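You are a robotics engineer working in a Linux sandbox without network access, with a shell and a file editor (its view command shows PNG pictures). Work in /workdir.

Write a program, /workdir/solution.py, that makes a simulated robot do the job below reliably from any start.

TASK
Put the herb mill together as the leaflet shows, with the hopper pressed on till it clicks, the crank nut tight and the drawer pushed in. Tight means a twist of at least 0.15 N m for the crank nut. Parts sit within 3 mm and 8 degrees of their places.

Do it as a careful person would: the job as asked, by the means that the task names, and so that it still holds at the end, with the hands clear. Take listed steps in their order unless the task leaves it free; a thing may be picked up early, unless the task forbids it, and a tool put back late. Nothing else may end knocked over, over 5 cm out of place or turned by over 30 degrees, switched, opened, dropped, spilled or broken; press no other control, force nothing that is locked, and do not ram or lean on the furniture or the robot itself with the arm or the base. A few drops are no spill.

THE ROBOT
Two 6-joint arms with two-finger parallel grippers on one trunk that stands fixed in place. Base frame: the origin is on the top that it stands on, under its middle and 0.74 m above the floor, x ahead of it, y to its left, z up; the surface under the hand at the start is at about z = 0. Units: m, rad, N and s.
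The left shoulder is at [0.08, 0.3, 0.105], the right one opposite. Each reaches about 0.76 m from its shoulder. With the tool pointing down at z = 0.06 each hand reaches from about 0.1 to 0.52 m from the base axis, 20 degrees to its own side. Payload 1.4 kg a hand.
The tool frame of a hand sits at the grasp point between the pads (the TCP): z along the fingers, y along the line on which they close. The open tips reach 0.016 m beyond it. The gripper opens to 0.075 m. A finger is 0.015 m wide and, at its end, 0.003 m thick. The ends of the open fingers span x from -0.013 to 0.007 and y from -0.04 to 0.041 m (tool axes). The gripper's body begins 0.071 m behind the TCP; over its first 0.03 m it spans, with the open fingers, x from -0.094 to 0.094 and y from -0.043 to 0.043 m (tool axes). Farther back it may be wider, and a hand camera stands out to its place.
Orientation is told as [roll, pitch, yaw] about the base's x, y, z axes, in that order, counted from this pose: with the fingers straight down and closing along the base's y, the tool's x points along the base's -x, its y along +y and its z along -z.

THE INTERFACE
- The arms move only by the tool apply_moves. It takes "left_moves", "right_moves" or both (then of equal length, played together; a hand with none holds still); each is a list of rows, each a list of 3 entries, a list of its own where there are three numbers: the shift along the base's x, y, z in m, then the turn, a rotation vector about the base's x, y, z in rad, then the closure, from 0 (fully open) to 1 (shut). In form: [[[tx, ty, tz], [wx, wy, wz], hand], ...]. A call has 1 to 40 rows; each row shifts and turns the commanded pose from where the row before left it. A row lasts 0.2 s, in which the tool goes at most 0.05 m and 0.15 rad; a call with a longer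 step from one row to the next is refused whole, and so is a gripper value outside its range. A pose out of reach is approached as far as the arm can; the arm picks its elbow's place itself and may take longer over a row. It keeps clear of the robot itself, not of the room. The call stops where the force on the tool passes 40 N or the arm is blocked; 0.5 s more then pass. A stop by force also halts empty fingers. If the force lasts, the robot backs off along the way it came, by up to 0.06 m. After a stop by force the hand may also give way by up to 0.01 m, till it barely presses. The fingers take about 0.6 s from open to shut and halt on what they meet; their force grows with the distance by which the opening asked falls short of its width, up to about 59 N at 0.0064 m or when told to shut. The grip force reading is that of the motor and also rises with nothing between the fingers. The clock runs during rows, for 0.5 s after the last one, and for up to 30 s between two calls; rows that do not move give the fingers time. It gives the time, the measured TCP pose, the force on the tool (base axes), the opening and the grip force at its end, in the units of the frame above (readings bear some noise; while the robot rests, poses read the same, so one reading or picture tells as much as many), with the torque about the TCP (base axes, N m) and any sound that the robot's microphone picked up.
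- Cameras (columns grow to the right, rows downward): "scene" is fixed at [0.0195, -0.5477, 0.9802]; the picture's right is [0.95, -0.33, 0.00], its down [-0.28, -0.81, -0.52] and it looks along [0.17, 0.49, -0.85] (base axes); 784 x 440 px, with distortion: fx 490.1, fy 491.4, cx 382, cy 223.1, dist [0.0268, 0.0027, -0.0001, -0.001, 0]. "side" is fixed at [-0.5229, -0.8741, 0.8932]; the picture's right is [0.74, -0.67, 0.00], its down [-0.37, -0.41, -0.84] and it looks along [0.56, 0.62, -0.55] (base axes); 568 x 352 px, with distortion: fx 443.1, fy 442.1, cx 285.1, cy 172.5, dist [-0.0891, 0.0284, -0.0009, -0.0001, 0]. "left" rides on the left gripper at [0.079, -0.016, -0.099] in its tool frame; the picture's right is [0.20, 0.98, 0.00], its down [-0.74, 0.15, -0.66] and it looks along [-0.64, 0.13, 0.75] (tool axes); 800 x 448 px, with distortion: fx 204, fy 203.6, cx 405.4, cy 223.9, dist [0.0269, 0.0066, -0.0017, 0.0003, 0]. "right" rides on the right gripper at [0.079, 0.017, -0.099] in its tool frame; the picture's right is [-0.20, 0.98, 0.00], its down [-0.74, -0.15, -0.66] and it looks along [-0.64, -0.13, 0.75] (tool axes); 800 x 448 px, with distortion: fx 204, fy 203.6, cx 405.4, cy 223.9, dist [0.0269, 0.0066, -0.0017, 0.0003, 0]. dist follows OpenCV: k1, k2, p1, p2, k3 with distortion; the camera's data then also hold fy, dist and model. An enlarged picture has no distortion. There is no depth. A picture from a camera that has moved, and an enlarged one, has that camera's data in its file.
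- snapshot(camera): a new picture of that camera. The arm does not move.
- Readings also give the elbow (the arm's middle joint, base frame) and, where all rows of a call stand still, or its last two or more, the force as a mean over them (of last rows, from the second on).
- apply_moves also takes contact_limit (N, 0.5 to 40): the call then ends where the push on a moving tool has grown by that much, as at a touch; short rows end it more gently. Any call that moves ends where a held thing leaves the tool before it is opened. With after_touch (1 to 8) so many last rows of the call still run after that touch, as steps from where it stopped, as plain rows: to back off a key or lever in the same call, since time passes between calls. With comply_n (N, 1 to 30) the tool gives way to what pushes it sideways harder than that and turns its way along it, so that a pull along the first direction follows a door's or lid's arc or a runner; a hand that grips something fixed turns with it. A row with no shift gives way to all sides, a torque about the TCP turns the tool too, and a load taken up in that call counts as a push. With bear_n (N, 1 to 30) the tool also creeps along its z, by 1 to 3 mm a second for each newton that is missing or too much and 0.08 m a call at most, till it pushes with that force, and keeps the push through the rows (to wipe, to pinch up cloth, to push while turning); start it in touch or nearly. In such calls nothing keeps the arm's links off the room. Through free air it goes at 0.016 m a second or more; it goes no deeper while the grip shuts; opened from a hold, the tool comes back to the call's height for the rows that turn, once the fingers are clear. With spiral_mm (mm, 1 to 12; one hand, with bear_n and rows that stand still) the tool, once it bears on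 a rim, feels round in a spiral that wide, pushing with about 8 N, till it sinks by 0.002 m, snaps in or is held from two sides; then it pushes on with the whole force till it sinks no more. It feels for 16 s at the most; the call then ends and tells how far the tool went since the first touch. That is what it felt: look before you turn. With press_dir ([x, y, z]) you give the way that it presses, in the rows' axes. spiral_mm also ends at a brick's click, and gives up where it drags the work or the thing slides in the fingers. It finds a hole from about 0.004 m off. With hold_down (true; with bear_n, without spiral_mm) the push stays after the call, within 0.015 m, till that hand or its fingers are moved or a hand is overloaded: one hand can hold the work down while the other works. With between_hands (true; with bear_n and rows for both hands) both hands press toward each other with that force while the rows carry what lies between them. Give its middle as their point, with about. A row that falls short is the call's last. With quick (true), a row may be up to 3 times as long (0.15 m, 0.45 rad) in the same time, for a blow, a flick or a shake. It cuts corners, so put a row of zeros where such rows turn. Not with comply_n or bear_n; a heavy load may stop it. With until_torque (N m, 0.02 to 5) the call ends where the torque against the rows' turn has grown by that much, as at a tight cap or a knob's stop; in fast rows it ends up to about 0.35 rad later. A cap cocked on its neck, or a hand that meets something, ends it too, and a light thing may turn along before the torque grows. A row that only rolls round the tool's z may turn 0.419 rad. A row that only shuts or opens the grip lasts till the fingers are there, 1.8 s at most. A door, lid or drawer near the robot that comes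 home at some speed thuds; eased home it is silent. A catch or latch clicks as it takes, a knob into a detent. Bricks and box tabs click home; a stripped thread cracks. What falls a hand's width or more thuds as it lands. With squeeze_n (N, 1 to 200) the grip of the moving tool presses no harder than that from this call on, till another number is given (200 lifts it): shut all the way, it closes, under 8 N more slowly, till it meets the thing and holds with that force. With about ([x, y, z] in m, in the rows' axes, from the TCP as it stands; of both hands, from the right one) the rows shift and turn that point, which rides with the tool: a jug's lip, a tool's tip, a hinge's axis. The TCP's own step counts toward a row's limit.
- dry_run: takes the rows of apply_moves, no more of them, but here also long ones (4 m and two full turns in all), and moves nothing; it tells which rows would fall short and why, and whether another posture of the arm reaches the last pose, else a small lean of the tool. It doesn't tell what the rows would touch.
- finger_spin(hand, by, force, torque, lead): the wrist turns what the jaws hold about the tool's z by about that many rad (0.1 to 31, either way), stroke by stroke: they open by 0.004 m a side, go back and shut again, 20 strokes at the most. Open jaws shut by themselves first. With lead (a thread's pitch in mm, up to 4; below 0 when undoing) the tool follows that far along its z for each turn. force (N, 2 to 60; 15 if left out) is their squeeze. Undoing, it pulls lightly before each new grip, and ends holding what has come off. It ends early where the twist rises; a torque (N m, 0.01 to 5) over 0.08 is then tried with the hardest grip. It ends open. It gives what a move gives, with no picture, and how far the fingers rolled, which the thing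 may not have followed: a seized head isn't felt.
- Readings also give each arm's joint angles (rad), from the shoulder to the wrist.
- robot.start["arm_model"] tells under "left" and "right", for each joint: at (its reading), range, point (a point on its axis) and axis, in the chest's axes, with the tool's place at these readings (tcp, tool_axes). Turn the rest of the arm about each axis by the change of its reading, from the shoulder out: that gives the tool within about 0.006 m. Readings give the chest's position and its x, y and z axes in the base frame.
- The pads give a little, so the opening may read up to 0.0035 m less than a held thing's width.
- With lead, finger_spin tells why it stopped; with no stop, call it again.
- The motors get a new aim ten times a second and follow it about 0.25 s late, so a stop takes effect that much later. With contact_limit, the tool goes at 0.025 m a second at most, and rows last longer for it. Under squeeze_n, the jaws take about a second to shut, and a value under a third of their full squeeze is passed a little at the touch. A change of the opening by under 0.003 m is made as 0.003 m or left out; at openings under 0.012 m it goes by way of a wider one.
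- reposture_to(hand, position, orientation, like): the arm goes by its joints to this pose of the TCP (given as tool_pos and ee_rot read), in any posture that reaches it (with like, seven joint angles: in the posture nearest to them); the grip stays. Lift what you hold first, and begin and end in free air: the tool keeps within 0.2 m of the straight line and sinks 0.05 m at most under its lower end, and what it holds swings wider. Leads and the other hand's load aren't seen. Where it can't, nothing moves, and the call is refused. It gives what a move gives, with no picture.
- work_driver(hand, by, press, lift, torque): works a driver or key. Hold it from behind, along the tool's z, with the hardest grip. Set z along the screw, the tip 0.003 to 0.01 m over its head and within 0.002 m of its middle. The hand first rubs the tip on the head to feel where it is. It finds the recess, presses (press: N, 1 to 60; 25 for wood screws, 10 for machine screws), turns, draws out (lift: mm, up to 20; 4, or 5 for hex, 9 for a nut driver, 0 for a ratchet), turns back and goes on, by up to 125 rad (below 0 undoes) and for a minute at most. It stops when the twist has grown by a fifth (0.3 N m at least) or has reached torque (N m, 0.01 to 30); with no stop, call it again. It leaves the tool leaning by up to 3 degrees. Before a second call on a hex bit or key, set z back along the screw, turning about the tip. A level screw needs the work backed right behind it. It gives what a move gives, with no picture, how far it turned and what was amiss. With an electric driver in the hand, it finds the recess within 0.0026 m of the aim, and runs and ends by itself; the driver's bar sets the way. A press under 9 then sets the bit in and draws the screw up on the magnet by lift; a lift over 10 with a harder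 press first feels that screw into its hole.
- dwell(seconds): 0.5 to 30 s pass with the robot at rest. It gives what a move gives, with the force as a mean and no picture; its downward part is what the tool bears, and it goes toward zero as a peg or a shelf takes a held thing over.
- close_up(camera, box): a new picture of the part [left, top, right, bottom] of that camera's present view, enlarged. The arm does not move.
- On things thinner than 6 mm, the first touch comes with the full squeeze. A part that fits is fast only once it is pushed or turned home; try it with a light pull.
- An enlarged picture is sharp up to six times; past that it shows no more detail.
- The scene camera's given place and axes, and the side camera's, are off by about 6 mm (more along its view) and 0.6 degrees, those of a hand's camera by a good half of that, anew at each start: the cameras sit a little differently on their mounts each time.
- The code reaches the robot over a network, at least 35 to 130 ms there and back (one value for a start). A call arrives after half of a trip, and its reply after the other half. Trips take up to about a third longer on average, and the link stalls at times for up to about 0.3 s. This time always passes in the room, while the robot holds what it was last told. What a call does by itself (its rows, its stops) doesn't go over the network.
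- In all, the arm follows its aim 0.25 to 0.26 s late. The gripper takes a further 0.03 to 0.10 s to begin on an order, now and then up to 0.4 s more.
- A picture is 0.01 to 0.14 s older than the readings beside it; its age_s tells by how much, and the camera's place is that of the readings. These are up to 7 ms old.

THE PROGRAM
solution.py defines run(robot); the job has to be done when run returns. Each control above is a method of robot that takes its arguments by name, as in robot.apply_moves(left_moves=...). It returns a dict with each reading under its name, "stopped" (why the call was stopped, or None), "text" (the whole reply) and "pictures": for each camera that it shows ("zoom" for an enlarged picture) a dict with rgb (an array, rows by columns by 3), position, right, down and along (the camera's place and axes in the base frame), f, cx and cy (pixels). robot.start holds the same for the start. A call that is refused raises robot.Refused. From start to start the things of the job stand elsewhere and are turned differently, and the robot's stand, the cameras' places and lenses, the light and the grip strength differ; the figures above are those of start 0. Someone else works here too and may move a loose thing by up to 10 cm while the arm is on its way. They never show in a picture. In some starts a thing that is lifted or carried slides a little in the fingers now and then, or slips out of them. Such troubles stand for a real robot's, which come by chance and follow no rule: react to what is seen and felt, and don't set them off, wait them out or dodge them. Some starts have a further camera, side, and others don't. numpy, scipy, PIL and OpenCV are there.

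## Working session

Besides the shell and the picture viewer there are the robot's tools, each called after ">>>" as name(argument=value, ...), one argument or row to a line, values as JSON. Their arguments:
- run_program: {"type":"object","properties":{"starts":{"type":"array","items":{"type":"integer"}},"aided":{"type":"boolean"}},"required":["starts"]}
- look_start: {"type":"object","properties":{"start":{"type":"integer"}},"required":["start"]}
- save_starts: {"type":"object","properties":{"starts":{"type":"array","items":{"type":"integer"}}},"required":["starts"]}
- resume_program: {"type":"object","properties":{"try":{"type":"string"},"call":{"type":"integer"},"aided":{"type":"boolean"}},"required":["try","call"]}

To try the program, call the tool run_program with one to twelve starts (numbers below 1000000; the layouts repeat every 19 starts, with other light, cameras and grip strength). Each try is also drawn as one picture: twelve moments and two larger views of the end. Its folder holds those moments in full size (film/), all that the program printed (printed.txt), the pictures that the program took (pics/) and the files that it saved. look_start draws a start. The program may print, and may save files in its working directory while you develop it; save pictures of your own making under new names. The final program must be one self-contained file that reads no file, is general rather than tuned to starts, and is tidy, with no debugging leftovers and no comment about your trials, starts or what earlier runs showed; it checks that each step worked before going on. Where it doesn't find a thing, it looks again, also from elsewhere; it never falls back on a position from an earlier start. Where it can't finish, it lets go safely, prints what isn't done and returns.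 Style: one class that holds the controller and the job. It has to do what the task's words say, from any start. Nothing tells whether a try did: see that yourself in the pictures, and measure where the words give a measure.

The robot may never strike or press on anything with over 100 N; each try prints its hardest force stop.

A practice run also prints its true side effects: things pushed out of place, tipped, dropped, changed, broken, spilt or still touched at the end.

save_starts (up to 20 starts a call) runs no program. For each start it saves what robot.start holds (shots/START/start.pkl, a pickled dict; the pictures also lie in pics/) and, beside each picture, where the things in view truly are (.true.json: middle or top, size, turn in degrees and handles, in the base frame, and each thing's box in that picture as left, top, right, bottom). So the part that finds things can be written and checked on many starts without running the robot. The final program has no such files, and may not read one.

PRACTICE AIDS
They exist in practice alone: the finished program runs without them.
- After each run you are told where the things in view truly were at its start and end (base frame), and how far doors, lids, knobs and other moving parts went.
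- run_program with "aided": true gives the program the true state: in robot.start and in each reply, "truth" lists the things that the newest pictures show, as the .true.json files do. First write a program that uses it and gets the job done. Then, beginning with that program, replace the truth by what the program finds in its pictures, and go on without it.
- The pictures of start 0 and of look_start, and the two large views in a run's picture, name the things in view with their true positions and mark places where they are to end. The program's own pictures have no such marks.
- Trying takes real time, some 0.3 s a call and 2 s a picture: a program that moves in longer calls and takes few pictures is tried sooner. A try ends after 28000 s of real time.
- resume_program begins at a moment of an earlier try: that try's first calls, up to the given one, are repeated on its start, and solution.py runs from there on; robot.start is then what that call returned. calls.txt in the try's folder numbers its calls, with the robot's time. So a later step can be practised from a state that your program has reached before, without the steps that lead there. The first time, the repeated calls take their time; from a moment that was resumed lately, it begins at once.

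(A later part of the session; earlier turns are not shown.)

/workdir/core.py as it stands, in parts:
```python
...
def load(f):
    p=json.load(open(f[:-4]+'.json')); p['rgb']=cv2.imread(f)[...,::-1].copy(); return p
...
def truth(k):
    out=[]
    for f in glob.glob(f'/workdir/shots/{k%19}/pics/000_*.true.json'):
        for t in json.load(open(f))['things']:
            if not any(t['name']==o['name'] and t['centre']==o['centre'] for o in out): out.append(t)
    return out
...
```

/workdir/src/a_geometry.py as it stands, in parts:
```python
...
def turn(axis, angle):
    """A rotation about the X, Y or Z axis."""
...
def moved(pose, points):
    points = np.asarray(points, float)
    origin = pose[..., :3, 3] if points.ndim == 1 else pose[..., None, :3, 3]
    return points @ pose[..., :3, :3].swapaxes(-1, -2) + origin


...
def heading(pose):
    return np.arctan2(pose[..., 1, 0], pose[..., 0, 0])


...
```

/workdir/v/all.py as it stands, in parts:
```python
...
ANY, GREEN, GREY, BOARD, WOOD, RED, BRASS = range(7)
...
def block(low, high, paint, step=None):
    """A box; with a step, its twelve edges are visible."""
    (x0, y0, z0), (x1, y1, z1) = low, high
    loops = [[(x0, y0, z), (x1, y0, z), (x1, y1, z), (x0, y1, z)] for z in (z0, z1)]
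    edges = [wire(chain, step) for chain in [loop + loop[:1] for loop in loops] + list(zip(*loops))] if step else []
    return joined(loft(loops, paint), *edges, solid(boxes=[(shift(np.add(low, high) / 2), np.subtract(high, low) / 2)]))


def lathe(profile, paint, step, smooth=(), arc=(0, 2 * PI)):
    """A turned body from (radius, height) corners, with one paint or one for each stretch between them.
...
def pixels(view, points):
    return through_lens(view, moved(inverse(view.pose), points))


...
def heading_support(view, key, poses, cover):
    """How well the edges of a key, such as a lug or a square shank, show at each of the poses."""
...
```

```bash
cd /workdir; cat src/h_looking.py src/i_handling.py
```

```text
    # ------------------------------------------------------------ looking

    def arm_faces(self, side, joints, eye, gap=None):
        """The skin of an arm, but for what lies round a camera at the eye."""
        gap = self.things[side].gap if gap is None else gap
        centres, radii, _ = self.balls(side, joints, gap)
        bulky = (radii > .03) & (norm(centres - eye, axis=1) > .05)
        hand = joined(*finger_shapes(gap), PALM).faces
        return np.concatenate([moved(self.tools_at(side, joints), hand), ball_faces(centres[bulky], radii[bulky])])

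    def cover(self, eye, points, ignored=(), postures=None):
        """The faces that may hide the points from the eye."""
        postures = {side: self.things[side].joints for side in SIDES} | (postures or {})
        faces = np.concatenate([self.arm_faces(side, joints, eye) for side, joints in postures.items() if side not in ignored]
                               + [moved(self.pose(name), self.things[name].shape.faces)
                                  for name in self.known_things() if name not in ignored] + [STAND.faces])
        middle, centres = points.mean(0), faces.mean(1)
        radius, length = norm(points - middle, axis=1).max(), norm(middle - eye)
        along = np.clip((centres - eye) @ (middle - eye) / length ** 2, 0, 1)
        aside = norm(centres - eye - np.outer(along, middle - eye), axis=1)
        return faces[aside < 1.3 * radius * along + norm(faces - centres[:, None], axis=2).max(1)]

    def developed(self, eye, picture):
        """A new picture as a view. It also tells where the camera's arm has come to rest."""
        view = make_view(picture)
        if eye in SIDES:
            self.follow(eye, arm_joints(inverse(FEET[eye]) @ view.pose @ inverse(self.lenses[eye].mount)))
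        view.eye, view.pose = eye, self.pose(eye + " camera")
        return view

    def snapshot(self, eye):
        return self.developed(eye, self.robot.snapshot(camera=eye)["pictures"][eye])

    def enlarged(self, eye, points, margin):
        """An enlarged view of the points and of a margin round them, or None if they are out of the picture."""
        lens = self.lenses[eye]
        lens.pose = self.pose(eye + " camera")
        uv = pixels(lens, (points[:, None] + margin * np.vstack([np.eye(3), -np.eye(3)])).reshape(-1, 3))
        if in_picture(lens, uv).mean() < .3:
            return None
        low, high = np.clip([uv.min(0), uv.max(0)], 0, lens.size)
        half = lens.size * np.clip(((high - low) / lens.size).max(), 1 / 6, 1) / 2
        middle = np.clip((low + high) / 2, half, lens.size - half)
        reply = self.robot.close_up(camera=eye, box=np.r_[middle - half, middle + half].astype(int).tolist())
        return self.developed(eye, reply["pictures"]["zoom"])

    def try_match(self, view, name):
        camera, pose, shape = view.eye + " camera", self.pose(name), self.things[name].shape
        view.pose = self.pose(camera)
        cover = self.cover(view.pose[:3, 3], moved(pose, shape.points), [name])
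        return match(view, shape, pose, self.against(name, camera)[1], cover, self.rng)

    def measure(self, view, name):
        """Matches a thing in a view; if it is there, takes that into the filter and returns the merit, else 0."""
        fit = self.try_match(view, name) if view else None
        if merit(fit) > LEAST_MERIT:
            self.absorb(name, view.eye + " camera", fit)
            return merit(fit)
        return 0

    def look(self, eye, *names, points=None):
        """Measures parts in one enlarged picture of them, or of the points; returns their merits."""
        if points is None:
            points = np.vstack([moved(self.pose(name), PARTS[name].hull) for name in names])
        doubt = max(np.trace(self.against(name, eye + " camera")[1][:3, :3]) for name in names)
        view = self.enlarged(eye, points, .003 + 1.5 * np.sqrt(doubt))
        return [self.measure(view, name) for name in names]

    def take_vantage(self, side, rate, points=None, ignored=(), beside=None):
        """Moves a hand to the clear posture whose camera pose rates best and from which the points show.

        Beside lists joints of the other arm, which will be at the first of them for the picture.
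        """
        hand, obstacles = self.things[side], self.obstacles()
        beside = [self.things[OTHER[side]].joints] if beside is None else beside
        postures = np.vstack([hand.joints, self.postures])
        cameras = self.tools_at(side, postures) @ self.things[side + " camera"].pose
        rating = rate(cameras) / (1 + .15 * norm(postures - hand.joints, axis=1))
        order = np.argsort(-rating)[:400]
        order = order[rating[order] > 0]
        for batch in np.split(order, range(25, len(order), 25)):
            room = self.clearance(side, postures[batch], obstacles, load=self.load(side), margin=.025, other=beside)
            for k in batch[room > .9]:
                eye = cameras[k, :3, 3]
                if points is not None:
                    cover = self.cover(eye, points, ignored, {side: postures[k], OTHER[side]: beside[0]})
                    if len(cover) and (cast(eye, points, cover)[1] > 1.01).mean() > .2:
                        continue
                if k == 0:
                    return True
                if (path := self.route(side, postures[k])) is not None:
                    self.drive(side, path)
                    return True
        return False

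    def face(self, side, points, ignored=(), distance=.2, elevation=.9, across=None, beside=None):
        """Turns a hand's camera on the points from about a distance and elevation, and across another eye's view."""
        def rate(cameras):
            rays = cameras[:, :3, 3] - points.mean(0)
            misfit = np.log(norm(rays, axis=1) / distance) ** 2 + 3 * (np.arcsin(unit(rays)[:, Z]) - elevation) ** 2
            if across is not None:
                misfit += 2 * (unit(rays) @ unit(across - points.mean(0))) ** 4
            return in_sight(cameras, points[thinned(len(points), 6)]).all(1) * np.exp(-misfit)

        return self.take_vantage(side, rate, points, ignored, beside)

    def nearer_side(self, point):
        return min(SIDES, key=lambda side: norm(FEET[side][:3, 3] - point))

    def get_bearings(self):
        """Lifts the hands, sets the hand cameras by their fingers and finds the bench."""
        self.put("bench", bench_guess(list(self.lenses.values())), spread(.025, .025, 1e-4, 1e-4, 1e-4, .05), shape=BENCH)
        for side in SIDES:
            self.rise(side, .19)
            self.fingers(side, FULL_GAP)
            tips = moved(self.pose(side), [(0, y, z) for y in (-.05, .05) for z in (FINGER_TIP, -.03)])
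            self.measure(self.enlarged(side, tips, .004), side)
        for side in SIDES:
            self.rest(side)
        views = [self.snapshot(eye) for eye in ("scene", *SIDES)]
        self.put("bench", bench_guess([*views, *self.lenses.values()]), spread(.015, .015, 1e-4, 1e-4, 1e-4, .04))
        for view in views:
            self.measure(view, "bench")

    def scan(self, places, count):
        """Takes wide pictures that cover the places, and marks in them what the known things hide."""
        views, seen = [], np.zeros(len(places))

        def quality(cameras):
            rays = (cameras[:, None, :3, 3] - places).astype(np.float32)
            away = norm(rays, axis=2)
            return in_sight(cameras, places) * np.clip(rays[..., Z] / away * 2 - .6, 0, 1) * np.minimum(1, .3 / away)

        def worth(cameras):
            fresh = cdist(cameras[:, :3, 3], [view.pose[:3, 3] for view in views] + [np.zeros(3)]).min(1) > .08
            return (quality(cameras) @ (np.exp(-2 * seen) * (.3 + own))) ** 3 * fresh

        def note(eye):
            view = self.snapshot(eye)
            self.measure(view, "bench")
            view.pose, view.hidden, view.layers = self.pose(eye + " camera"), np.zeros(view.rgb.shape[:2], np.float32), {}
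            faces = [self.arm_faces(side, self.things[side].joints, view.pose[:3, 3]) for side in SIDES]
            faces += [moved(self.pose(name), self.things[name].shape.faces) for name in self.known_things() if name != "bench"]
            blot(view, np.concatenate([*faces, STAND.faces, moved(self.pose("bench"), SURROUNDINGS.faces)]))
            views.append(view)

        for side in SIDES:
            own = np.array([self.nearer_side(place) == side for place in places])
            for _ in range(round(count * own.mean())):
                if self.take_vantage(side, worth):
                    note(side)
                    seen += quality(self.pose(side + " camera")[None])[0]
            self.rest(side)
        note("scene")
        return views

    def forget(self, name):
        if name in self.things:
            self.things[name].shape = self.things[name].parent = None

    def suppose(self, name, pose, heading_doubt=.001, place_doubt=.008):
        """Enters a part that lies about so, maybe aslant on a board's edge."""
        carry = lever(-pose[:3, :3] @ PARTS[name].middle)
        aslant = .03 if name == "base" else 1
        doubt = spread(place_doubt, place_doubt, .003 * aslant, .08 * aslant, .08 * aslant, heading_doubt)
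        self.put(name, pose, carry @ doubt @ carry.T, shape=PARTS[name].shape)

    def identify(self, place, names):
        """Looks at a place from two sides, and enters and names the part that lies there, if any."""
        side = self.nearer_side(place)
        height = moved(PARTS[names[0]].rests[0], PARTS[names[0]].middle)[Z]
        points = place + height * UP + .6 * PARTS[names[0]].size * np.vstack([np.eye(3), -np.eye(3)[:2]])
        if not self.face(side, points) or not (view := self.enlarged(side, points, .4 * PARTS[names[0]].size + .015)):
            return None
        trials = []
        for name in names:
            for pose, doubt in first_guesses(PARTS[name]):
                self.suppose(name, shift(place) @ pose, doubt)
                trials.append((self.try_match(view, name), name, shift(place) @ pose, doubt))
            self.forget(name)
        fit, name, pose, doubt = max(trials, key=lambda trial: support(trial[0]))
        if merit(fit) < LEAST_MERIT:
            return None
        if name == "ring":
            poses = fit.pose @ turn(Z, np.arange(0, PI, .04))
            wall = moved(fit.pose, lathe([(0, 0), (.0232, 0), (.0232, .024), (0, .024)], ANY, 1).faces)
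            pose, doubt = poses[heading_support(view, lugs_shape(), poses, wall).argmax()], .03
        self.suppose(name, pose, doubt)
        if name == "ring":
            self.measure(view, name)
        else:
            self.absorb(name, side + " camera", fit)
        if self.face(side, points, [name], across=view.pose[:3, 3]) and self.look(side, name)[0]:
            return name
        self.forget(name)
        return None

    def search(self, places, count):
        """Scans the places for the parts that aren't known."""
        views = self.scan(places, count)
        for name in SEARCH_ORDER:
            if name not in self.known_things():
                shapes = [placed(rest, PARTS[name].shape) for rest in PARTS[name].rests]
                for place in likely_places(views, self.pose("bench"), shapes, 4):
                    found = self.identify(place, [name] + [n for n in LOOKALIKES.get(name, []) if n not in self.known_things()])
                    for view in views if found else ():
                        blot(view, moved(self.pose(found), PARTS[found].shape.faces))
                    if found == name:
                        break

    # ------------------------------------------------------------ choosing grips

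    def rate_paths(self, side, paths, obstacles, gap, margin=.02):
        """Rates paths of tool poses, stacked along the first axis, by the room in the joints and round the arm.

        The last pose of a path is where the arm travels to and from, so it should have a margin.
        """
        joints = self.joints_for(side, np.array(paths))
        strain = joints[0] ** 2 @ [0, 0, 0, 0, .15, .05] + .4 * (1 + paths[0][..., Z, Z])
        rating = np.clip(joint_room(joints).min(0) / .3, 0, 1) / (1 + strain)
        room = np.ones(rating.shape)
        for k, step in enumerate(joints):
            good = (rating > .15) & (room > .1)
            if good.any():
                clearance = self.clearance(side, step[good], obstacles, gap, margin=margin * (k == len(joints) - 1))
                room[good] = np.minimum(room[good], clearance)
        return np.where((rating > .15) & (room > .1), rating * np.sqrt(np.abs(room)), 0)

    def pick_ratings(self, side, name, pose, among=slice(None)):
        """For each grip of a part at a pose, its rating and the tool's pose."""
        part = PARTS[name]
        tools = pose @ part.likes[:, None] @ part.grips[among]
        rating = self.rate_paths(side, [tools, shift(LIFT * UP) @ tools, tools @ APPROACH],
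                                 self.obstacles(name), part.width + OPENING)
        rating *= self.rate_paths(side, [tools, tools @ APPROACH], [(pose, part.shape)], part.width + OPENING, 0) > 0
        return best_of(rating, tools)

    def seats(self, name):
        """The poses in the base's frame in which a part is rightly seated."""
        if name != "crank":
            return PARTS[name].seat @ PARTS[name].likes
        shank = heading(inverse(self.pose("base")) @ self.pose("spindle"))
        return PARTS[name].seat @ turn(Z, shank + np.arange(4) * PI / 2)

    def seat_ratings(self, side, name, holds):
        """For each of the grips, the rating of seating a part with it, and the tool's pose in the seat."""
        part, base, seats = PARTS[name], self.pose("base"), self.seats(name)[:, None]
        tools, hover = base @ seats @ holds, base @ shift(part.way * (part.gates[0][0] + HOVER)) @ seats @ holds
        return best_of(self.rate_paths(side, [shift(.002 * UP) @ tools, hover, tools @ APPROACH],
                                       self.obstacles(name), part.width + OPENING / 2), tools)

    # ------------------------------------------------------------ picking and letting go

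    def pick(self, side, name, tool):
        """Takes a part with the tool at about that pose, and lifts it."""
        self.reach_to(side, name, inverse(self.pose(name)) @ tool, PARTS[name].width + OPENING)
        self.fingers(side, 0)
        self.put(name, self.pose(name), spread(*[.001] * 3, *[.03] * 3), side)
        self.line(side, shift(LIFT * UP) @ self.pose(side), pace=.4)
        self.check_hold(side, name)

    def may_have_slid(self, side, name, amount):
        """Adds the doubt that a held part has slid along the pads or turned between them."""
        axes = np.kron(np.eye(2), self.pose(side)[:3, :3])
        carry = lever(self.pose(name)[:3, 3] - moved(self.pose(side), PAD * UP)) @ axes
        self.loosen(name, carry @ spread(1, .1, 1, 4, 20, 4) @ carry.T * amount ** 2)

    def check_hold(self, side, name):
        """Finds a held part anew in the fingers."""
        self.may_have_slid(side, name, .004)
        if abs(self.things[side].gap - PARTS[name].width + .0005) > .0025 or self.look(side, name)[0] < GOOD_MERIT:
            raise Setback(f"the {name} isn't well in the hand")

    def let_go(self, side, name, parent=None):
        """Opens a hand a little and draws it back from the part."""
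        self.fingers(side, PARTS[name].width + OPENING / 2)
        self.put(name, self.pose(name), spread(.001, .001, .002, .04, .04, .02), parent)
        self.line(side, self.pose(side) @ APPROACH, pace=.4)

    # ------------------------------------------------------------ seating

    def over_seat(self, name, seat, height, guide="base"):
        """The pose of a part at a height over its seat, centred on the axis of the guiding part."""
        pose = self.pose("base") @ shift(height * PARTS[name].way) @ seat
        if guide == "base":
            return pose
        bore = HUB_HEIGHT * UP * (name == "hopper")
        aside = moved(inverse(self.pose(guide)) @ pose, bore) * [1, 1, 0]
        return shift(-self.pose(guide)[:3, :3] @ aside) @ pose

    def watch(self, side, name, seat, height, guide):
        """Looks with both hands at a held part and its guide; returns how far it is aside of its way, and its height."""
        points = np.vstack([moved(pose, PARTS[name].hull)
                            for pose in (self.pose(name), self.over_seat(name, seat, max(0, height - HOVER)))])
        if guide == "spindle":
            points = np.vstack([points, moved(self.pose(guide), np.outer([.09, .113], UP))])
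        names = [guide, "ring", name] if name == "spindle" else [guide, name]
        if max(self.look(eye, *names, points=points)[-1] for eye in (side, OTHER[side])) < LEAST_MERIT:
            self.check_hold(side, name)
        way = self.pose("base")[:3, :3] @ PARTS[name].way
        miss = twist_between(self.over_seat(name, seat, height, guide), self.pose(name))
        return norm(np.cross(miss[:3], way)) + .02 * norm(miss[3:]), height + miss[:3] @ way

    def steer(self, side, name, seat, height, guide, detour=None):
        """Moves a held part to a height over its seat, maybe by way of shifts aside, and watches it there."""
        free = min(height, self.height(name, seat)) > PARTS[name].gates[0][0] + .001
        tool = self.over_seat(name, seat, height, guide) @ inverse(self.things[name].pose)
        if detour is None:
            self.line(side, tool, pace=.3, free=free)
        else:
            self.drive(side, self.joints_for(side, shift(detour @ self.pose("base")[:3, :3].T) @ tool), free=False)
        self.may_have_slid(side, name, .0003 if free else .0008)
        if "spindle" in self.fitted and not free:
            lean = .004 if "bush" in self.fitted else .02
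            self.loosen("spindle", spread(.0002, .0002, .0001, lean, lean, .0001))
        return self.watch(side, name, seat, height, guide)

    def height(self, name, seat):
        return (inverse(self.pose("base")) @ self.pose(name) - seat)[:3, 3] @ PARTS[name].way

    def bring(self, side, name):
        """Carries a held part to just before its seat, with the other hand's camera on it; returns the seat."""
        part, grip = PARTS[name], inverse(self.things[name].pose)
        rating, tools = self.seat_ratings(side, name, grip[None])
        if not rating[0]:
            raise Setback(f"the {name} can't be seated with this grip")
        seat = inverse(self.pose("base")) @ tools[0] @ inverse(grip)
        poses = np.array([self.over_seat(name, seat, height) for height in (part.gates[0][0] + HOVER, 0)])
        path = self.joints_for(side, poses @ grip)
        self.make_room(side, path)
        self.face(OTHER[side], moved(poses, part.hull).reshape(-1, 3), [name, *self.fitted], distance=.17, elevation=.45,
                  across=(poses[0] @ grip @ self.things[side + " camera"].pose)[:3, 3],
                  beside=np.vstack([path, np.linspace(self.things[side].joints, path[0], 6)]))
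        self.travel(side, self.joints_for(side, shift(.01 * UP) @ poses[0] @ grip))
        self.check_hold(side, name)
        self.watch(side, name, seat, part.gates[0][0] + HOVER, part.gates[0][1])
        return seat

    def pass_gate(self, side, name, seat, gate, guide, play):
        """Lines a held part up before a narrow and takes it through, feeling for the way where it catches."""
        way = PARTS[name].way
        angles = np.arange(1, 25)[:, None] * PI / 4
        circling = np.sin(angles / 6) * (np.cos(angles) * [1, 0, 0] + np.sin(angles) * np.cross(way, [1, 0, 0]))
        for radius in (.002, .003, .004):
            for _ in range(4):
                if self.steer(side, name, seat, gate + .003, guide)[0] < play:
                    break
            if self.steer(side, name, seat, gate - .006, guide)[1] < gate - .002:
                return
            if self.steer(side, name, seat, gate - .007, guide, radius * circling)[1] < gate - .002:
                return
        raise Setback(f"the {name} won't go in")

    def reach_to(self, side, name, grip, gap, back=APPROACH):
        """Brings a hand from behind to a pose in a part's frame, looking at the part on the way."""
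        self.make_room(side, self.joints_for(side, self.pose(name) @ grip @ np.array([np.eye(4), back])))
        self.fingers(side, gap)
        self.travel(side, self.joints_for(side, self.pose(name) @ grip @ back))
        for share, within in ((.4, .005), (.07, .003), (0, .0015)):
            if not self.look(side, name)[0]:
                raise Setback(f"the {name} isn't where it was")
            self.settle(side, self.pose(name) @ grip @ shift(share * back[:3, 3]), within)

    def press_hopper(self):
        """Presses on the hopper's hub, with the fingertips astride the spindle, till it clicks."""
        back, choices = APPROACH @ APPROACH, []
        tools = self.pose("hopper") @ PARTS["hopper"].likes[:, None] @ HUB_PRESSES
        for side in SIDES:
            ratings = self.rate_paths(side, [tools, tools @ APPROACH, tools @ back], self.obstacles(), HUB_GAP)
            choices.append((ratings.max(), side, tools.reshape(-1, 4, 4)[ratings.argmax()]))
        _, side, tool = max(choices, key=lambda choice: choice[0])
        self.reach_to(side, "hopper", inverse(self.pose("hopper")) @ tool, HUB_GAP, back)
        tool, clicked = self.pose(side), False
        for force in (15, 10, 5, 5, 5):
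            reply = self.push(side, -force * UP)
            clicked = any(sound in reply["text"] for sound in ("snap", "click"))
            if clicked or reply["stopped"]:
                break
        self.line(side, shift(.003 * UP) @ tool, pace=.3, free=False)
        self.line(side, tool @ back)
        return clicked
```

```bash
cd /workdir; cat dev_tail.py exp/seat.py exp/r3.py build.py ed.py lg.sh ov.py mock.py; cat t_plan.py
```

```text
# ================================================================ DEV
import os, pickle, time, json, glob
np.set_printoptions(precision=1, suppress=True, linewidth=200)
START = int(os.getcwd().split('start')[-1].split('_')[0]) if 'start' in os.getcwd() else 0

class Proxy:
    def __init__(s, robot): s._r, s.n, s.t, s.start, s.Refused, s.truth = robot, 0, 0, robot.start, robot.Refused, {}
    def __getattr__(s, k):
        def f(**a):
            s.n += 1; r = getattr(s._r, k)(**a); s.t = r.get('t', s.t); s.last = r
            for t in (r.get('truth') or []): s.truth[t['name']] = t
            extra = [l for l in r['text'].split('\n') if not l.startswith(('t:', 'left_', 'right_', 'chest', 'taken')) and 'joints allow' not in l and 'of its own' not in l and l.strip()]
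            if extra and k not in ('snapshot', 'close_up'): LOG(s, 'REPLY', extra)
            return r
        return f

def LOG(robot, *a):
    with open('log.txt', 'a') as f: print('%4d %6.1f' % (robot.n, robot.t), *a, file=f)

class Dev(MillBuilder):
    def __init__(s, robot, resume=None):
        robot = Proxy(robot); s.moves = []; s.k = 0
        os.makedirs('ov', exist_ok=True)
        if resume:
            s.__dict__.update(pickle.load(open(resume, 'rb'))); s.robot = robot; s.postures = looking_postures(np.random.default_rng(0))
            for h in SIDES: s.things[h].__dict__.setdefault('droop', np.zeros(6)); s.things[h].__dict__.setdefault('lag', LAG)
            robot.n = int(resume.split('_')[-1][:-4])
            for n, t in s.things.items():
                if n in PARTS and t.shape: t.shape = PARTS[n].shape
        else: super().__init__(robot)
    def log(s, *a): LOG(s.robot, *a)
    def checkpoint(s, tag):
        for v in s.lenses.values(): v.layers = {}
        pickle.dump({k: v for k, v in s.__dict__.items() if k not in ('robot', 'postures', 'moves')}, open(f'ck_{tag}_{s.robot.n}.pkl', 'wb'))
    def try_match(s, view, name):
        eye = view.eye; prior = s.pose(name); cov = s.against(name, eye + ' camera')[1]; fit = super().try_match(view, name)
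        quiet = getattr(s, 'quiet', None)
        if quiet is not None: quiet.append((support(fit), '%s%+.0f' % (name, prior[2, 2]), merit(fit)))
        if fit is None: s.log('  match', eye, name, None); return fit
        if quiet is None: s.log('  match', eye, name, 'score %.2f sur %.0f n %d' % (fit.score, fit.surprise, len(fit.marks.points)), 'd', twist_between(prior, fit.pose) * 1000, 'sd', np.sqrt(np.diag(cov)) * 1000, 'px/mm %.1f' % (fit.marks.scale / 1000))
        view.__dict__.setdefault('drawn', []).append((pixels(view, moved(fit.pose, fit.marks.points)), fit.score, name, support(fit)))
        im = view.rgb[..., ::-1].copy(); best = {}
        for d in view.drawn:
            if d[2] not in best or d[3] > best[d[2]][3]: best[d[2]] = d
        if quiet is not None: best = {0: max(best.values(), key=lambda d: d[3])}
        for uv, sc, _, _ in best.values():
            for u in uv: cv2.circle(im, tuple(int(round(a * 16)) for a in np.clip(u, -99, 9999)), 16, (255, 255, 0) if sc > .3 else (255, 0, 255), -1, cv2.LINE_AA, 4)
        view.__dict__.setdefault('n', s.robot.n)
        cv2.putText(im, '%d %s ' % (view.n, eye[0]) + ' '.join('%s %.2f' % (d[2], d[1]) for d in best.values()), (4, 28), 0, 1, (0, 255, 255), 2)
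        cv2.imwrite('ov/%04d.jpg' % view.n, im)
        return fit
    def drive(s, side, path, *a, **k):
        h = s.things[side]; before = (h.reading.copy(), h.aim.copy(), h.sense.copy()); goal = s.tools_at(side, path[-1]); p0 = s.pose(side)
        try: return super().drive(side, path, *a, **k)
        finally:
            s.moves.append((side, *before, h.reading.copy(), h.aim.copy(), h.sense.copy(), path[-1] - h.joints, dict(k)))
            s.log('drive', side, 'by', (goal - p0)[:3, 3] * 1000, 'to', goal[:3, 3] * 1000, 'err', twist_between(goal, s.pose(side)) * 1000, 'dq', (h.joints - path[-1]) * 1000, 'F', np.array(s.robot.last[side + '_ft_force']), k or '')
    def watch(s, side, name, seat, height, guide):
        r = super().watch(side, name, seat, height, guide)
        s.log('WATCH', name, 'h %.1f -> %.1f aside %.1f' % (height * 1000, r[1] * 1000, r[0] * 1000), rel(s, name, s.over_seat(name, seat, height, guide), guide), 'gap %.1f' % (s.things[side].gap * 1000), spin(s) if 'spindle' in s.fitted else ''); return r
    def finish(s): pickle.dump(s.moves, open('moves.pkl', 'wb')); s.log('cpu', time.process_time())
    def err(s, name):
        t = s.robot.truth.get(NAME[name])
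        if not t or name not in s.known_things(): return '?'
        P = s.pose(name); e = (moved(P, PARTS[name].middle) - t['centre']) * 1000
        return '%s tilt %.0f/%s yaw %.0f/%s' % (e, np.degrees(np.arccos(np.clip(P[2, 2], -1, 1))), t.get('tilt'), np.degrees(heading(P)), t.get('yaw'))
    def identify(s, place, names):
        s.quiet = []; r = super().identify(place, names); q, s.quiet = s.quiet, None
        s.log('IDENT', names, place * 1000, '->', r, s.err(r) if r else '', ' '.join('%s:%.0f/%.2f' % (n, u, m) for u, n, m in sorted([max(e for e in q[:-1] if e[1] == k) for k in {e[1] for e in q[:-1]}], reverse=True)[:3] + q[-1:]))
        return r
NAME={'base':'mill base','ring':'ring burr','spindle':'burr spindle','hopper':'mill hopper','bush':'bearing bush','lid':'hopper lid','crank':'mill crank','nut':'crank nut','drawer':'mill drawer'}
def rel(b, name, target, other='base'):
    R = b.pose('base')[:3, :3]; t = twist_between(target, b.pose(name)); sd = np.sqrt(np.diag(b.against(name, other)[1]))
    return 'off %s sd %s' % (t * 1000, sd * 1000)
def spin(b): return 'tip %s'%(moved(inverse(b.pose('base'))@b.pose('spindle'),(0,0,.113))*1000)
def search_all(b):
    b.get_bearings()
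    x,y=every(np.arange(-.22,.34,.06),np.arange(-.48,.49,.06)); keep=(x<.17)|(np.abs(y)>.2)
    b.search(moved(b.pose('bench'),np.c_[x,y,0*x][keep]),8)
    for s in SIDES: b.rest(s)
    b.checkpoint('found')
def resume(robot, tag):
    t = robot.start['t']
    if t < 1: return Dev(robot)
    return Dev(robot, sorted(glob.glob(f'/workdir/runs/*_start{START}/ck_{tag}_*.pkl'))[-1])
def plan(b,name):
    opts=[]
    for side in SIDES:
        p,pt=b.pick_ratings(side,name,b.pose(name)); q,qt=b.seat_ratings(side,name,PARTS[name].grips); i=(p*q).argmax(); opts.append((p[i]*q[i],side,pt[i],qt[i],i))
    r,side,pt,qt,i=max(opts,key=lambda o:o[0]); g=PARTS[name].grips[i]; b.log('PLAN',name,r,side,'tilt',np.degrees(np.arctan2(-g[2,0],-g[2,2])))
    return side,pt
def simple(b,name,last=-.003):
    side,pt=plan(b,name); b.pick(side,name,pt); seat=b.bring(side,name); b.checkpoint('over'+name)
    for g in PARTS[name].gates: b.pass_gate(side,name,seat,*g)
    b.steer(side,name,seat,last,g[1]); b.let_go(side,name,'base'); b.fitted.append(name)
    for eye in SIDES: b.look(eye,'base',name)
    b.log('END',name,rel(b,name,b.over_seat(name,seat,0)),b.err(name),b.err('base'),spin(b))
    b.checkpoint(name); return side
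def run(robot):
    b=resume(robot,'lid'); key=block([-.0036,-.0036,.0875],[.0036,.0036,.099],ANY,.0005); ims=[]; out=[]
    try:
        for k,(side,el) in enumerate((('right',.5),('left',.5),('right',.9),('left',.9),('left',.2),('right',.2))):
            pts=moved(b.pose('spindle'),np.outer([.085,.1,.113],UP)); b.face(side,pts,['spindle'],distance=.11,elevation=el)
            b.look(side,'lid'); v=b.enlarged(side,pts,.006); b.measure(v,'spindle'); v.pose=b.pose(side+' camera')
            P=b.pose('spindle'); a=np.radians(np.arange(-70,20,2)); poses=P@turn(Z,a-heading(P)); cov=b.cover(v.pose[:3,3],pts,['spindle']); r=heading_support(v,key,poses,cov); out.append((v,P,cov))
            b.log('END',side,el,norm(v.pose[:3,3]-pts[1]),np.degrees(a[r.argmax()]),np.round(r[::2]).astype(int))
            im=v.rgb[...,::-1].copy(); m=visible_marks(v,key,poses[r.argmax()],cov,200)
            for u in pixels(v,moved(poses[r.argmax()],m.points)): cv2.circle(im,tuple(int(round(x)) for x in u),1,(255,255,0),-1)
            ims.append(im[100:350,275:525]); v.layers={}
        cv2.imwrite('shank.png',np.hstack(ims)); pickle.dump(out,open('shank.pkl','wb'))
    finally: b.finish()
import sys,glob
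src=''.join(open(f).read() for f in sorted(glob.glob('/workdir/src/*.py')))
if len(sys.argv)>1:
    src+=open('/workdir/dev_tail.py').read()+'\n'+open(sys.argv[1]).read()
open('/workdir/solution.py','w').write(src); compile(src,'solution.py','exec'); print(len(src.split('\n')),'lines')
def sub(f,a,b,n=1):
    f='/workdir/'+(f if '.' in f else [g for g in __import__('glob').glob('src/*.py',root_dir='/workdir') if g.startswith('src/'+f)][0])
    s=open(f).read(); assert a in s,(f,a); open(f,'w').write(s.replace(a,b,n))
def between(f,a,b,new):
    f='/workdir/'+(f if '.' in f else [g for g in __import__('glob').glob('src/*.py',root_dir='/workdir') if g.startswith('src/'+f)][0])
    s=open(f).read(); i=s.index(a); j=s.index(b,i) if b else len(s); open(f,'w').write(s[:i]+new+s[j:])
#!/bin/bash
# lg.sh RUN_K [regex to keep] [from] [to]
d=runs/${1%_*}_start${1#*_}; awk -v a=${3:-0} -v b=${4:-99999} '$1>=a && $1<=b' $d/log.txt | grep -E "${2:-.}" | sed "s/{.pace.: 0\.[0-9]*}//; s/{.pace.: 0\.[0-9]*, /{/; s/  */ /g; s/\[ /[/g; s/ \]/]/g" | cut -c1-${W:-190}
import sys,cv2,numpy as np,glob,os
# usage: ov.py RUN_startK cols width first [last | more...]   overlays by call number
if os.path.exists('v/a.png'): os.remove('v/a.png')
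d='runs/'+sys.argv[1].replace('_','_start'); cols=int(sys.argv[2]); w=int(sys.argv[3]); fs=sorted(glob.glob(d+'/ov/*.jpg')); sel=[]
for a in sys.argv[4:]:
    lo,hi=(a.split('-')*2)[:2]; sel+=[f for f in fs if int(lo)<=int(os.path.basename(f)[:4])<=int(hi)]
ims=[cv2.resize(cv2.imread(f),(w,int(w*.56)),interpolation=cv2.INTER_AREA) for f in sel]
while len(ims)%cols: ims.append(ims[0]*0)
cv2.imwrite('v/a.png',np.vstack([np.hstack(ims[i:i+cols]) for i in range(0,len(ims),cols)]))
from core import *
NAME={'base':'mill base','ring':'ring burr','spindle':'burr spindle','hopper':'mill hopper','bush':'bearing bush','lid':'hopper lid','crank':'mill crank','nut':'crank nut','drawer':'mill drawer'}
MID={'base':(0,-.013,.035),'ring':(0,0,.012),'spindle':(0,0,.0565),'hopper':(0,0,.03),'bush':(0,0,.0094),'lid':(0,0,.0105),'crank':(.0375,0,.017),'nut':(0,0,.007),'drawer':(0,0,.0187)}
def true_bench(k):
    b=[t for t in truth(k) if t['name']=='parts board']; c=np.mean([t['centre'] for t in b],0)
    return shift(c[0],c[1],0)@turn(Z,np.radians(b[0]['yaw']+90))
def true_pose(t,n,B=None):
    R=turn(Z,np.radians(t.get('yaw',0))); tilt=np.radians(t.get('tilt',0))
    if tilt>1: R=R@turn(Y,tilt)
    elif tilt and B is not None:
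        p=moved(inverse(B),t['centre']); e=np.array([p[0],abs(p[1])-.29])/BOARD_HALF
        d=np.array([np.sign(e[0]),0,0]) if abs(e[0])>abs(e[1]) else np.array([0,np.sign(e[1])*np.sign(p[1]),0])
        R=nudged(R,np.r_[0,0,0,np.cross(UP,d)*tilt])
    return shift(t['centre'])@R@shift(-np.array(MID[n]))
class Mock:
    class Refused(Exception): pass
    def __init__(s,k):
        s.start=pickle.load(open(f'/workdir/shots/{k%19}/start.pkl','rb')); s.q={h:MillBuilder.joints_read(h,s.start) for h in SIDES}
        s.cmd={h:arm_frames(s.q[h])[-1] for h in SIDES}; s.gap={h:.075 for h in SIDES}; s.n=0; s.t=0; s.width={h:0 for h in SIDES}
    def reply(s):
        r={'stopped':None,'text':'','t':s.t}
        for h in SIDES:
            T=FEET[h]@arm_frames(s.q[h])[-1]@inverse(FINGERS_DOWN); r[h+'_tool_pos']=T[:3,3]; r[h+'_ee_rot']=Rotation.from_matrix(T[:3,:3]).as_euler('xyz'); r[h+'_finger_gap']=s.gap[h]; r[h+'_ft_force']=[0,0,0]
        return r
    def apply_moves(s,**a):
        s.n+=1
        for h in SIDES:
            for p,w,g in a.get(h+'_moves',[]):
                assert norm(p)<=.05 and norm(w)<=.15 and 0<=g<=1,(p,w,g)
                s.cmd[h]=nudged(s.cmd[h],np.r_[p,w]); c=arm_joints(s.cmd[h]); s.q[h]=np.clip(s.q[h],c-LAG,c+LAG); s.gap[h]=max(s.width[h],.075*(1-g)); s.t+=.2
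                if joint_room(c)<-.02: print('   LIMIT',h,c)
        s.t+=.6; return s.reply()
    def snapshot(s,camera): s.n+=1; return {'pictures':s.start['pictures']}
    def close_up(s,camera,box): s.n+=1; return {'pictures':{'zoom':s.start['pictures'][camera]}}
def restore(pat):
    f=sorted(glob.glob('/workdir/runs/'+pat))[-1]; k=int(f.split('start')[1].split('/')[0].split('_')[0]); b=MillBuilder(Mock(k)); fresh=b.things
    b.__dict__.update(pickle.load(open(f,'rb')))
    for n,t in b.things.items():
        if n in PARTS and t.shape: t.shape=PARTS[n].shape
        if n in SIDES:
            for key,v in vars(fresh[n]).items(): t.__dict__.setdefault(key,v)
            b.robot.q[n]=t.reading.copy(); b.robot.cmd[n]=arm_frames(t.aim)[-1]; b.robot.gap[n]=t.gap
    return b
from mock import *
def world(k):
    b=MillBuilder(Mock(k)); B=true_bench(k); tr={t['name']:t for t in truth(k)}
    b.put('bench',B,np.eye(6)*1e-8,shape=BENCH)
    for n in PARTS: b.put(n,true_pose(tr[NAME[n]],n,B),np.eye(6)*1e-8,shape=PARTS[n].shape)
    return b
def tiltof(n,i): g=PARTS[n].grips[i]; return np.degrees(np.arctan2(-g[2,0],-g[2,2]))
if __name__=='__main__':
  for k in map(int,sys.argv[1:]):
    b=world(k); t0=time.time(); out=''
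    for n in list(PARTS)[1:-1]:
        s=''
        for side in SIDES:
            p=b.pick_ratings(side,n,b.pose(n))[0]; q=b.seat_ratings(side,n)[0]; r=p*q; i=r.argmax()
            s+=' %s%.2f@%.0f'%(side[0],r[i],tiltof(n,i)) if r[i]>0 else ' %s(%.1f,%.1f)'%(side[0],p.max(),q.max())
        out+=n[:3]+s+'|'; b.put(n,b.seats(n)[0],np.eye(6)*1e-8,'base')
    print(k,out,'%.0fs'%(time.time()-t0))
```

```bash
cd /workdir; python3 - <<'E'
from core import *
for t in truth(0): print({k:v for k,v in t.items() if k!='box'})
E
cat core.py; ls runs | tail -8; ls v pics start0/pics
```

```text
{'name': 'mill base', 'centre': [0.356, -0.025, 0.035], 'size': [0.15, 0.15, 0.07], 'yaw': -60.0, 'tilt': 0, 'foot_top_z': [0.0, 0.07]}
{'name': 'ring burr', 'centre': [0.2, 0.041, 0.012], 'size': [0.06, 0.047, 0.024], 'yaw': -126.0, 'tilt': 0, 'foot_top_z': [0.0, 0.024]}
{'name': 'burr spindle', 'centre': [0.13, 0.167, 0.056], 'size': [0.031, 0.031, 0.113], 'yaw': 5.0, 'tilt': 0, 'foot_top_z': [0.0, 0.113]}
{'name': 'bearing bush', 'centre': [0.327, -0.212, 0.018], 'size': [0.023, 0.023, 0.019], 'yaw': -63.0, 'tilt': 0, 'foot_top_z': [0.008, 0.027]}
{'name': 'hopper lid', 'centre': [0.378, -0.376, 0.019], 'size': [0.09, 0.09, 0.021], 'yaw': 75.0, 'tilt': 0, 'foot_top_z': [0.008, 0.029]}
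{'name': 'mill crank', 'centre': [0.145, -0.132, 0.017], 'size': [0.098, 0.023, 0.034], 'yaw': 58.0, 'tilt': 0, 'foot_top_z': [0.0, 0.034]}
{'name': 'mill drawer', 'centre': [0.37, 0.364, 0.027], 'size': [0.084, 0.113, 0.038], 'yaw': 150.0, 'tilt': 0, 'foot_top_z': [0.008, 0.046]}
{'name': 'mill hopper', 'centre': [0.253, 0.221, 0.038], 'size': [0.09, 0.09, 0.06], 'yaw': -71.0, 'tilt': 0, 'foot_top_z': [0.008, 0.068]}
{'name': 'crank nut', 'centre': [0.293, -0.415, 0.015], 'size': [0.026, 0.026, 0.014], 'yaw': -161.0, 'tilt': 0, 'foot_top_z': [0.008, 0.022]}
{'name': 'parts board', 'centre': [0.316, 0.277, 0.009], 'size': [0.3, 0.33, 0.018], 'yaw': -90.0, 'tilt': 0, 'foot_top_z': [0.0, 0.018]}
{'name': 'parts board', 'centre': [0.318, -0.303, 0.004], 'size': [0.3, 0.33, 0.008], 'yaw': -90.0, 'tilt': 0, 'foot_top_z': [0.0, 0.008]}
{'name': 'leaflet', 'centre': [0.578, -0.012, 0.133], 'size': [0.42, 0.193, 0.265], 'yaw': -90.0, 'tilt': 0, 'foot_top_z': [0.0, 0.265]}
import glob,os,json,pickle,time,sys
exec(compile(''.join(open(f).read() for f in sorted(glob.glob('/workdir/src/*.py'))),'/workdir/v/all.py','exec'))
open('/workdir/v/all.py','w').write(''.join(open(f).read() for f in sorted(glob.glob('/workdir/src/*.py'))))
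np.set_printoptions(precision=4,suppress=True,linewidth=170)
def load(f):
    p=json.load(open(f[:-4]+'.json')); p['rgb']=cv2.imread(f)[...,::-1].copy(); return p
def camT(p):
    T=shift(p['position']); T[:3,:3]=Rotation.from_matrix(np.array([p['right'],p['down'],p['along']]).T).as_matrix(); return T
def runpics(run):
    d=sorted(glob.glob('/workdir/runs/'+run+'*'))[0]
    return sorted([f for f in glob.glob(f'{d}/pics/*.png') if not os.path.basename(f).startswith('000')],key=lambda f:int(os.path.basename(f).split('_')[0]))
def grid(ims,cols,name='v/a.png',w=None):
    if w: ims=[cv2.resize(i,(w,int(w*.56)),interpolation=cv2.INTER_AREA) for i in ims]
    ims=list(ims)
    while len(ims)%cols: ims.append(ims[0]*0)
    cv2.imwrite(name,np.vstack([np.hstack(ims[i:i+cols]) for i in range(0,len(ims),cols)]))
def truth(k):
    out=[]
    for f in glob.glob(f'/workdir/shots/{k%19}/pics/000_*.true.json'):
        for t in json.load(open(f))['things']:
            if not any(t['name']==o['name'] and t['centre']==o['centre'] for o in out): out.append(t)
    return out
def drawfit(v,fits,text=''):
    im=v.rgb[...,::-1].copy()
    for fit in fits:
        if fit is None: continue
        for u in pixels(v,moved(fit.pose,fit.marks.points)): cv2.circle(im,tuple(int(round(a*16)) for a in np.clip(u,-99,9999)),18,(255,255,0) if fit.score>.3 else (255,0,255),-1,cv2.LINE_AA,4)
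    cv2.putText(im,text,(4,24),0,.8,(0,255,255),2); return im
NOCOVER=np.zeros((0,3,3))
024_start0
025_start0
026_start0
027_start0
028_start0
029_start0
030_start0
031_start0
pics:

start0/pics:
000_left.json
000_left.png
000_right.json
000_right.png
000_scene.json
000_scene.png
000_side.json
000_side.png

v:
a.png
a1.png
a2.png
all.py
b.png
bush.png
c.png
crank.png
drawer.png
hopper.png
lid.png
nut.png
ring.png
sc0.png
sc1.png
sc2.png
sc3.png
spindle.png
```

```bash
cd /workdir; cat > t_shank.py <<'E'
from core import *
D=pickle.load(open('runs/031_start0/shank.pkl','rb'))
thread=lathe([(.003,.098),(.003,.111),(.002,.113),(0,.113)],GREY,1)
for half in (.0033,.0034,.0035,.0036):
  for top in (.0975,.098,.0985,.099):
    key=block([-half,-half,.0875],[half,half,top],ANY,.0005); tot=0; res=[]
    for v,P,cov in D:
        a=np.radians(np.arange(-70,20,2)); poses=P@turn(Z,a-heading(P))
        r=heading_support(v,key,poses,np.concatenate([cov,moved(P,thread.faces)])); tot=tot+r; res.append((int(np.degrees(a[r.argmax()])),int(r.max())))
    print(half,top,res,np.degrees(a[tot.argmax()]),int(tot.max()))
ims=[]
for v,P,cov in D:
    u=pixels(v,moved(P,[(0,0,.098)]))[0].astype(int); ims.append(cv2.resize(v.rgb[max(0,u[1]-150):u[1]+150,u[0]-110:u[0]+110,::-1],(220,300)))
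cv2.imwrite('v/a.png',np.hstack(ims))
E
python3 t_shank.py
```

```text
0.0033 0.0975 [(-24, 62), (-24, 59), (-28, 63), (-24, 63), (-28, 55), (-22, 35)] -24.000000000000004 331
0.0033 0.098 [(-24, 77), (-29, 65), (-28, 78), (-24, 76), (-28, 65), (-22, 38)] -24.000000000000004 391
0.0033 0.0985 [(-24, 81), (-24, 79), (-28, 84), (-24, 76), (-28, 67), (-22, 47)] -24.000000000000004 424
0.0033 0.099 [(-24, 82), (-29, 82), (-28, 83), (-24, 75), (-28, 61), (-22, 56)] -24.000000000000004 427
0.0034 0.0975 [(-24, 62), (-29, 55), (-28, 60), (-28, 65), (-28, 61), (-24, 35)] -28.0 336
0.0034 0.098 [(-24, 76), (-29, 62), (-28, 74), (-28, 80), (-28, 70), (-24, 37)] -28.0 396
0.0034 0.0985 [(-24, 84), (-29, 75), (-28, 84), (-28, 82), (-28, 72), (-22, 47)] -28.0 439
0.0034 0.099 [(-24, 83), (-29, 78), (-28, 79), (-28, 77), (-28, 65), (-22, 56)] -28.0 430
0.0035 0.0975 [(-28, 56), (-2, 44), (-28, 51), (-28, 66), (-28, 58), (-28, 34)] -28.0 310
0.0035 0.098 [(-24, 67), (-2, 52), (-26, 63), (-28, 79), (-28, 68), (-28, 36)] -28.0 362
0.0035 0.0985 [(-28, 78), (-29, 62), (-26, 75), (-28, 82), (-28, 69), (-28, 43)] -28.0 409
0.0035 0.099 [(-24, 76), (-29, 62), (-28, 69), (-29, 75), (-28, 63), (-28, 51)] -28.0 396
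0.0036 0.0975 [(-44, 50), (2, 43), (-28, 44), (-28, 62), (-29, 52), (-26, 33)] -28.0 269
0.0036 0.098 [(-24, 57), (2, 50), (-28, 52), (-28, 74), (-29, 61), (-26, 34)] -28.0 313
0.0036 0.0985 [(-28, 69), (2, 53), (-28, 62), (-28, 78), (-28, 61), (-26, 41)] -28.0 361
0.0036 0.099 [(-24, 66), (2, 57), (-28, 62), (-29, 70), (-29, 57), (-26, 49)] -28.0 352
```

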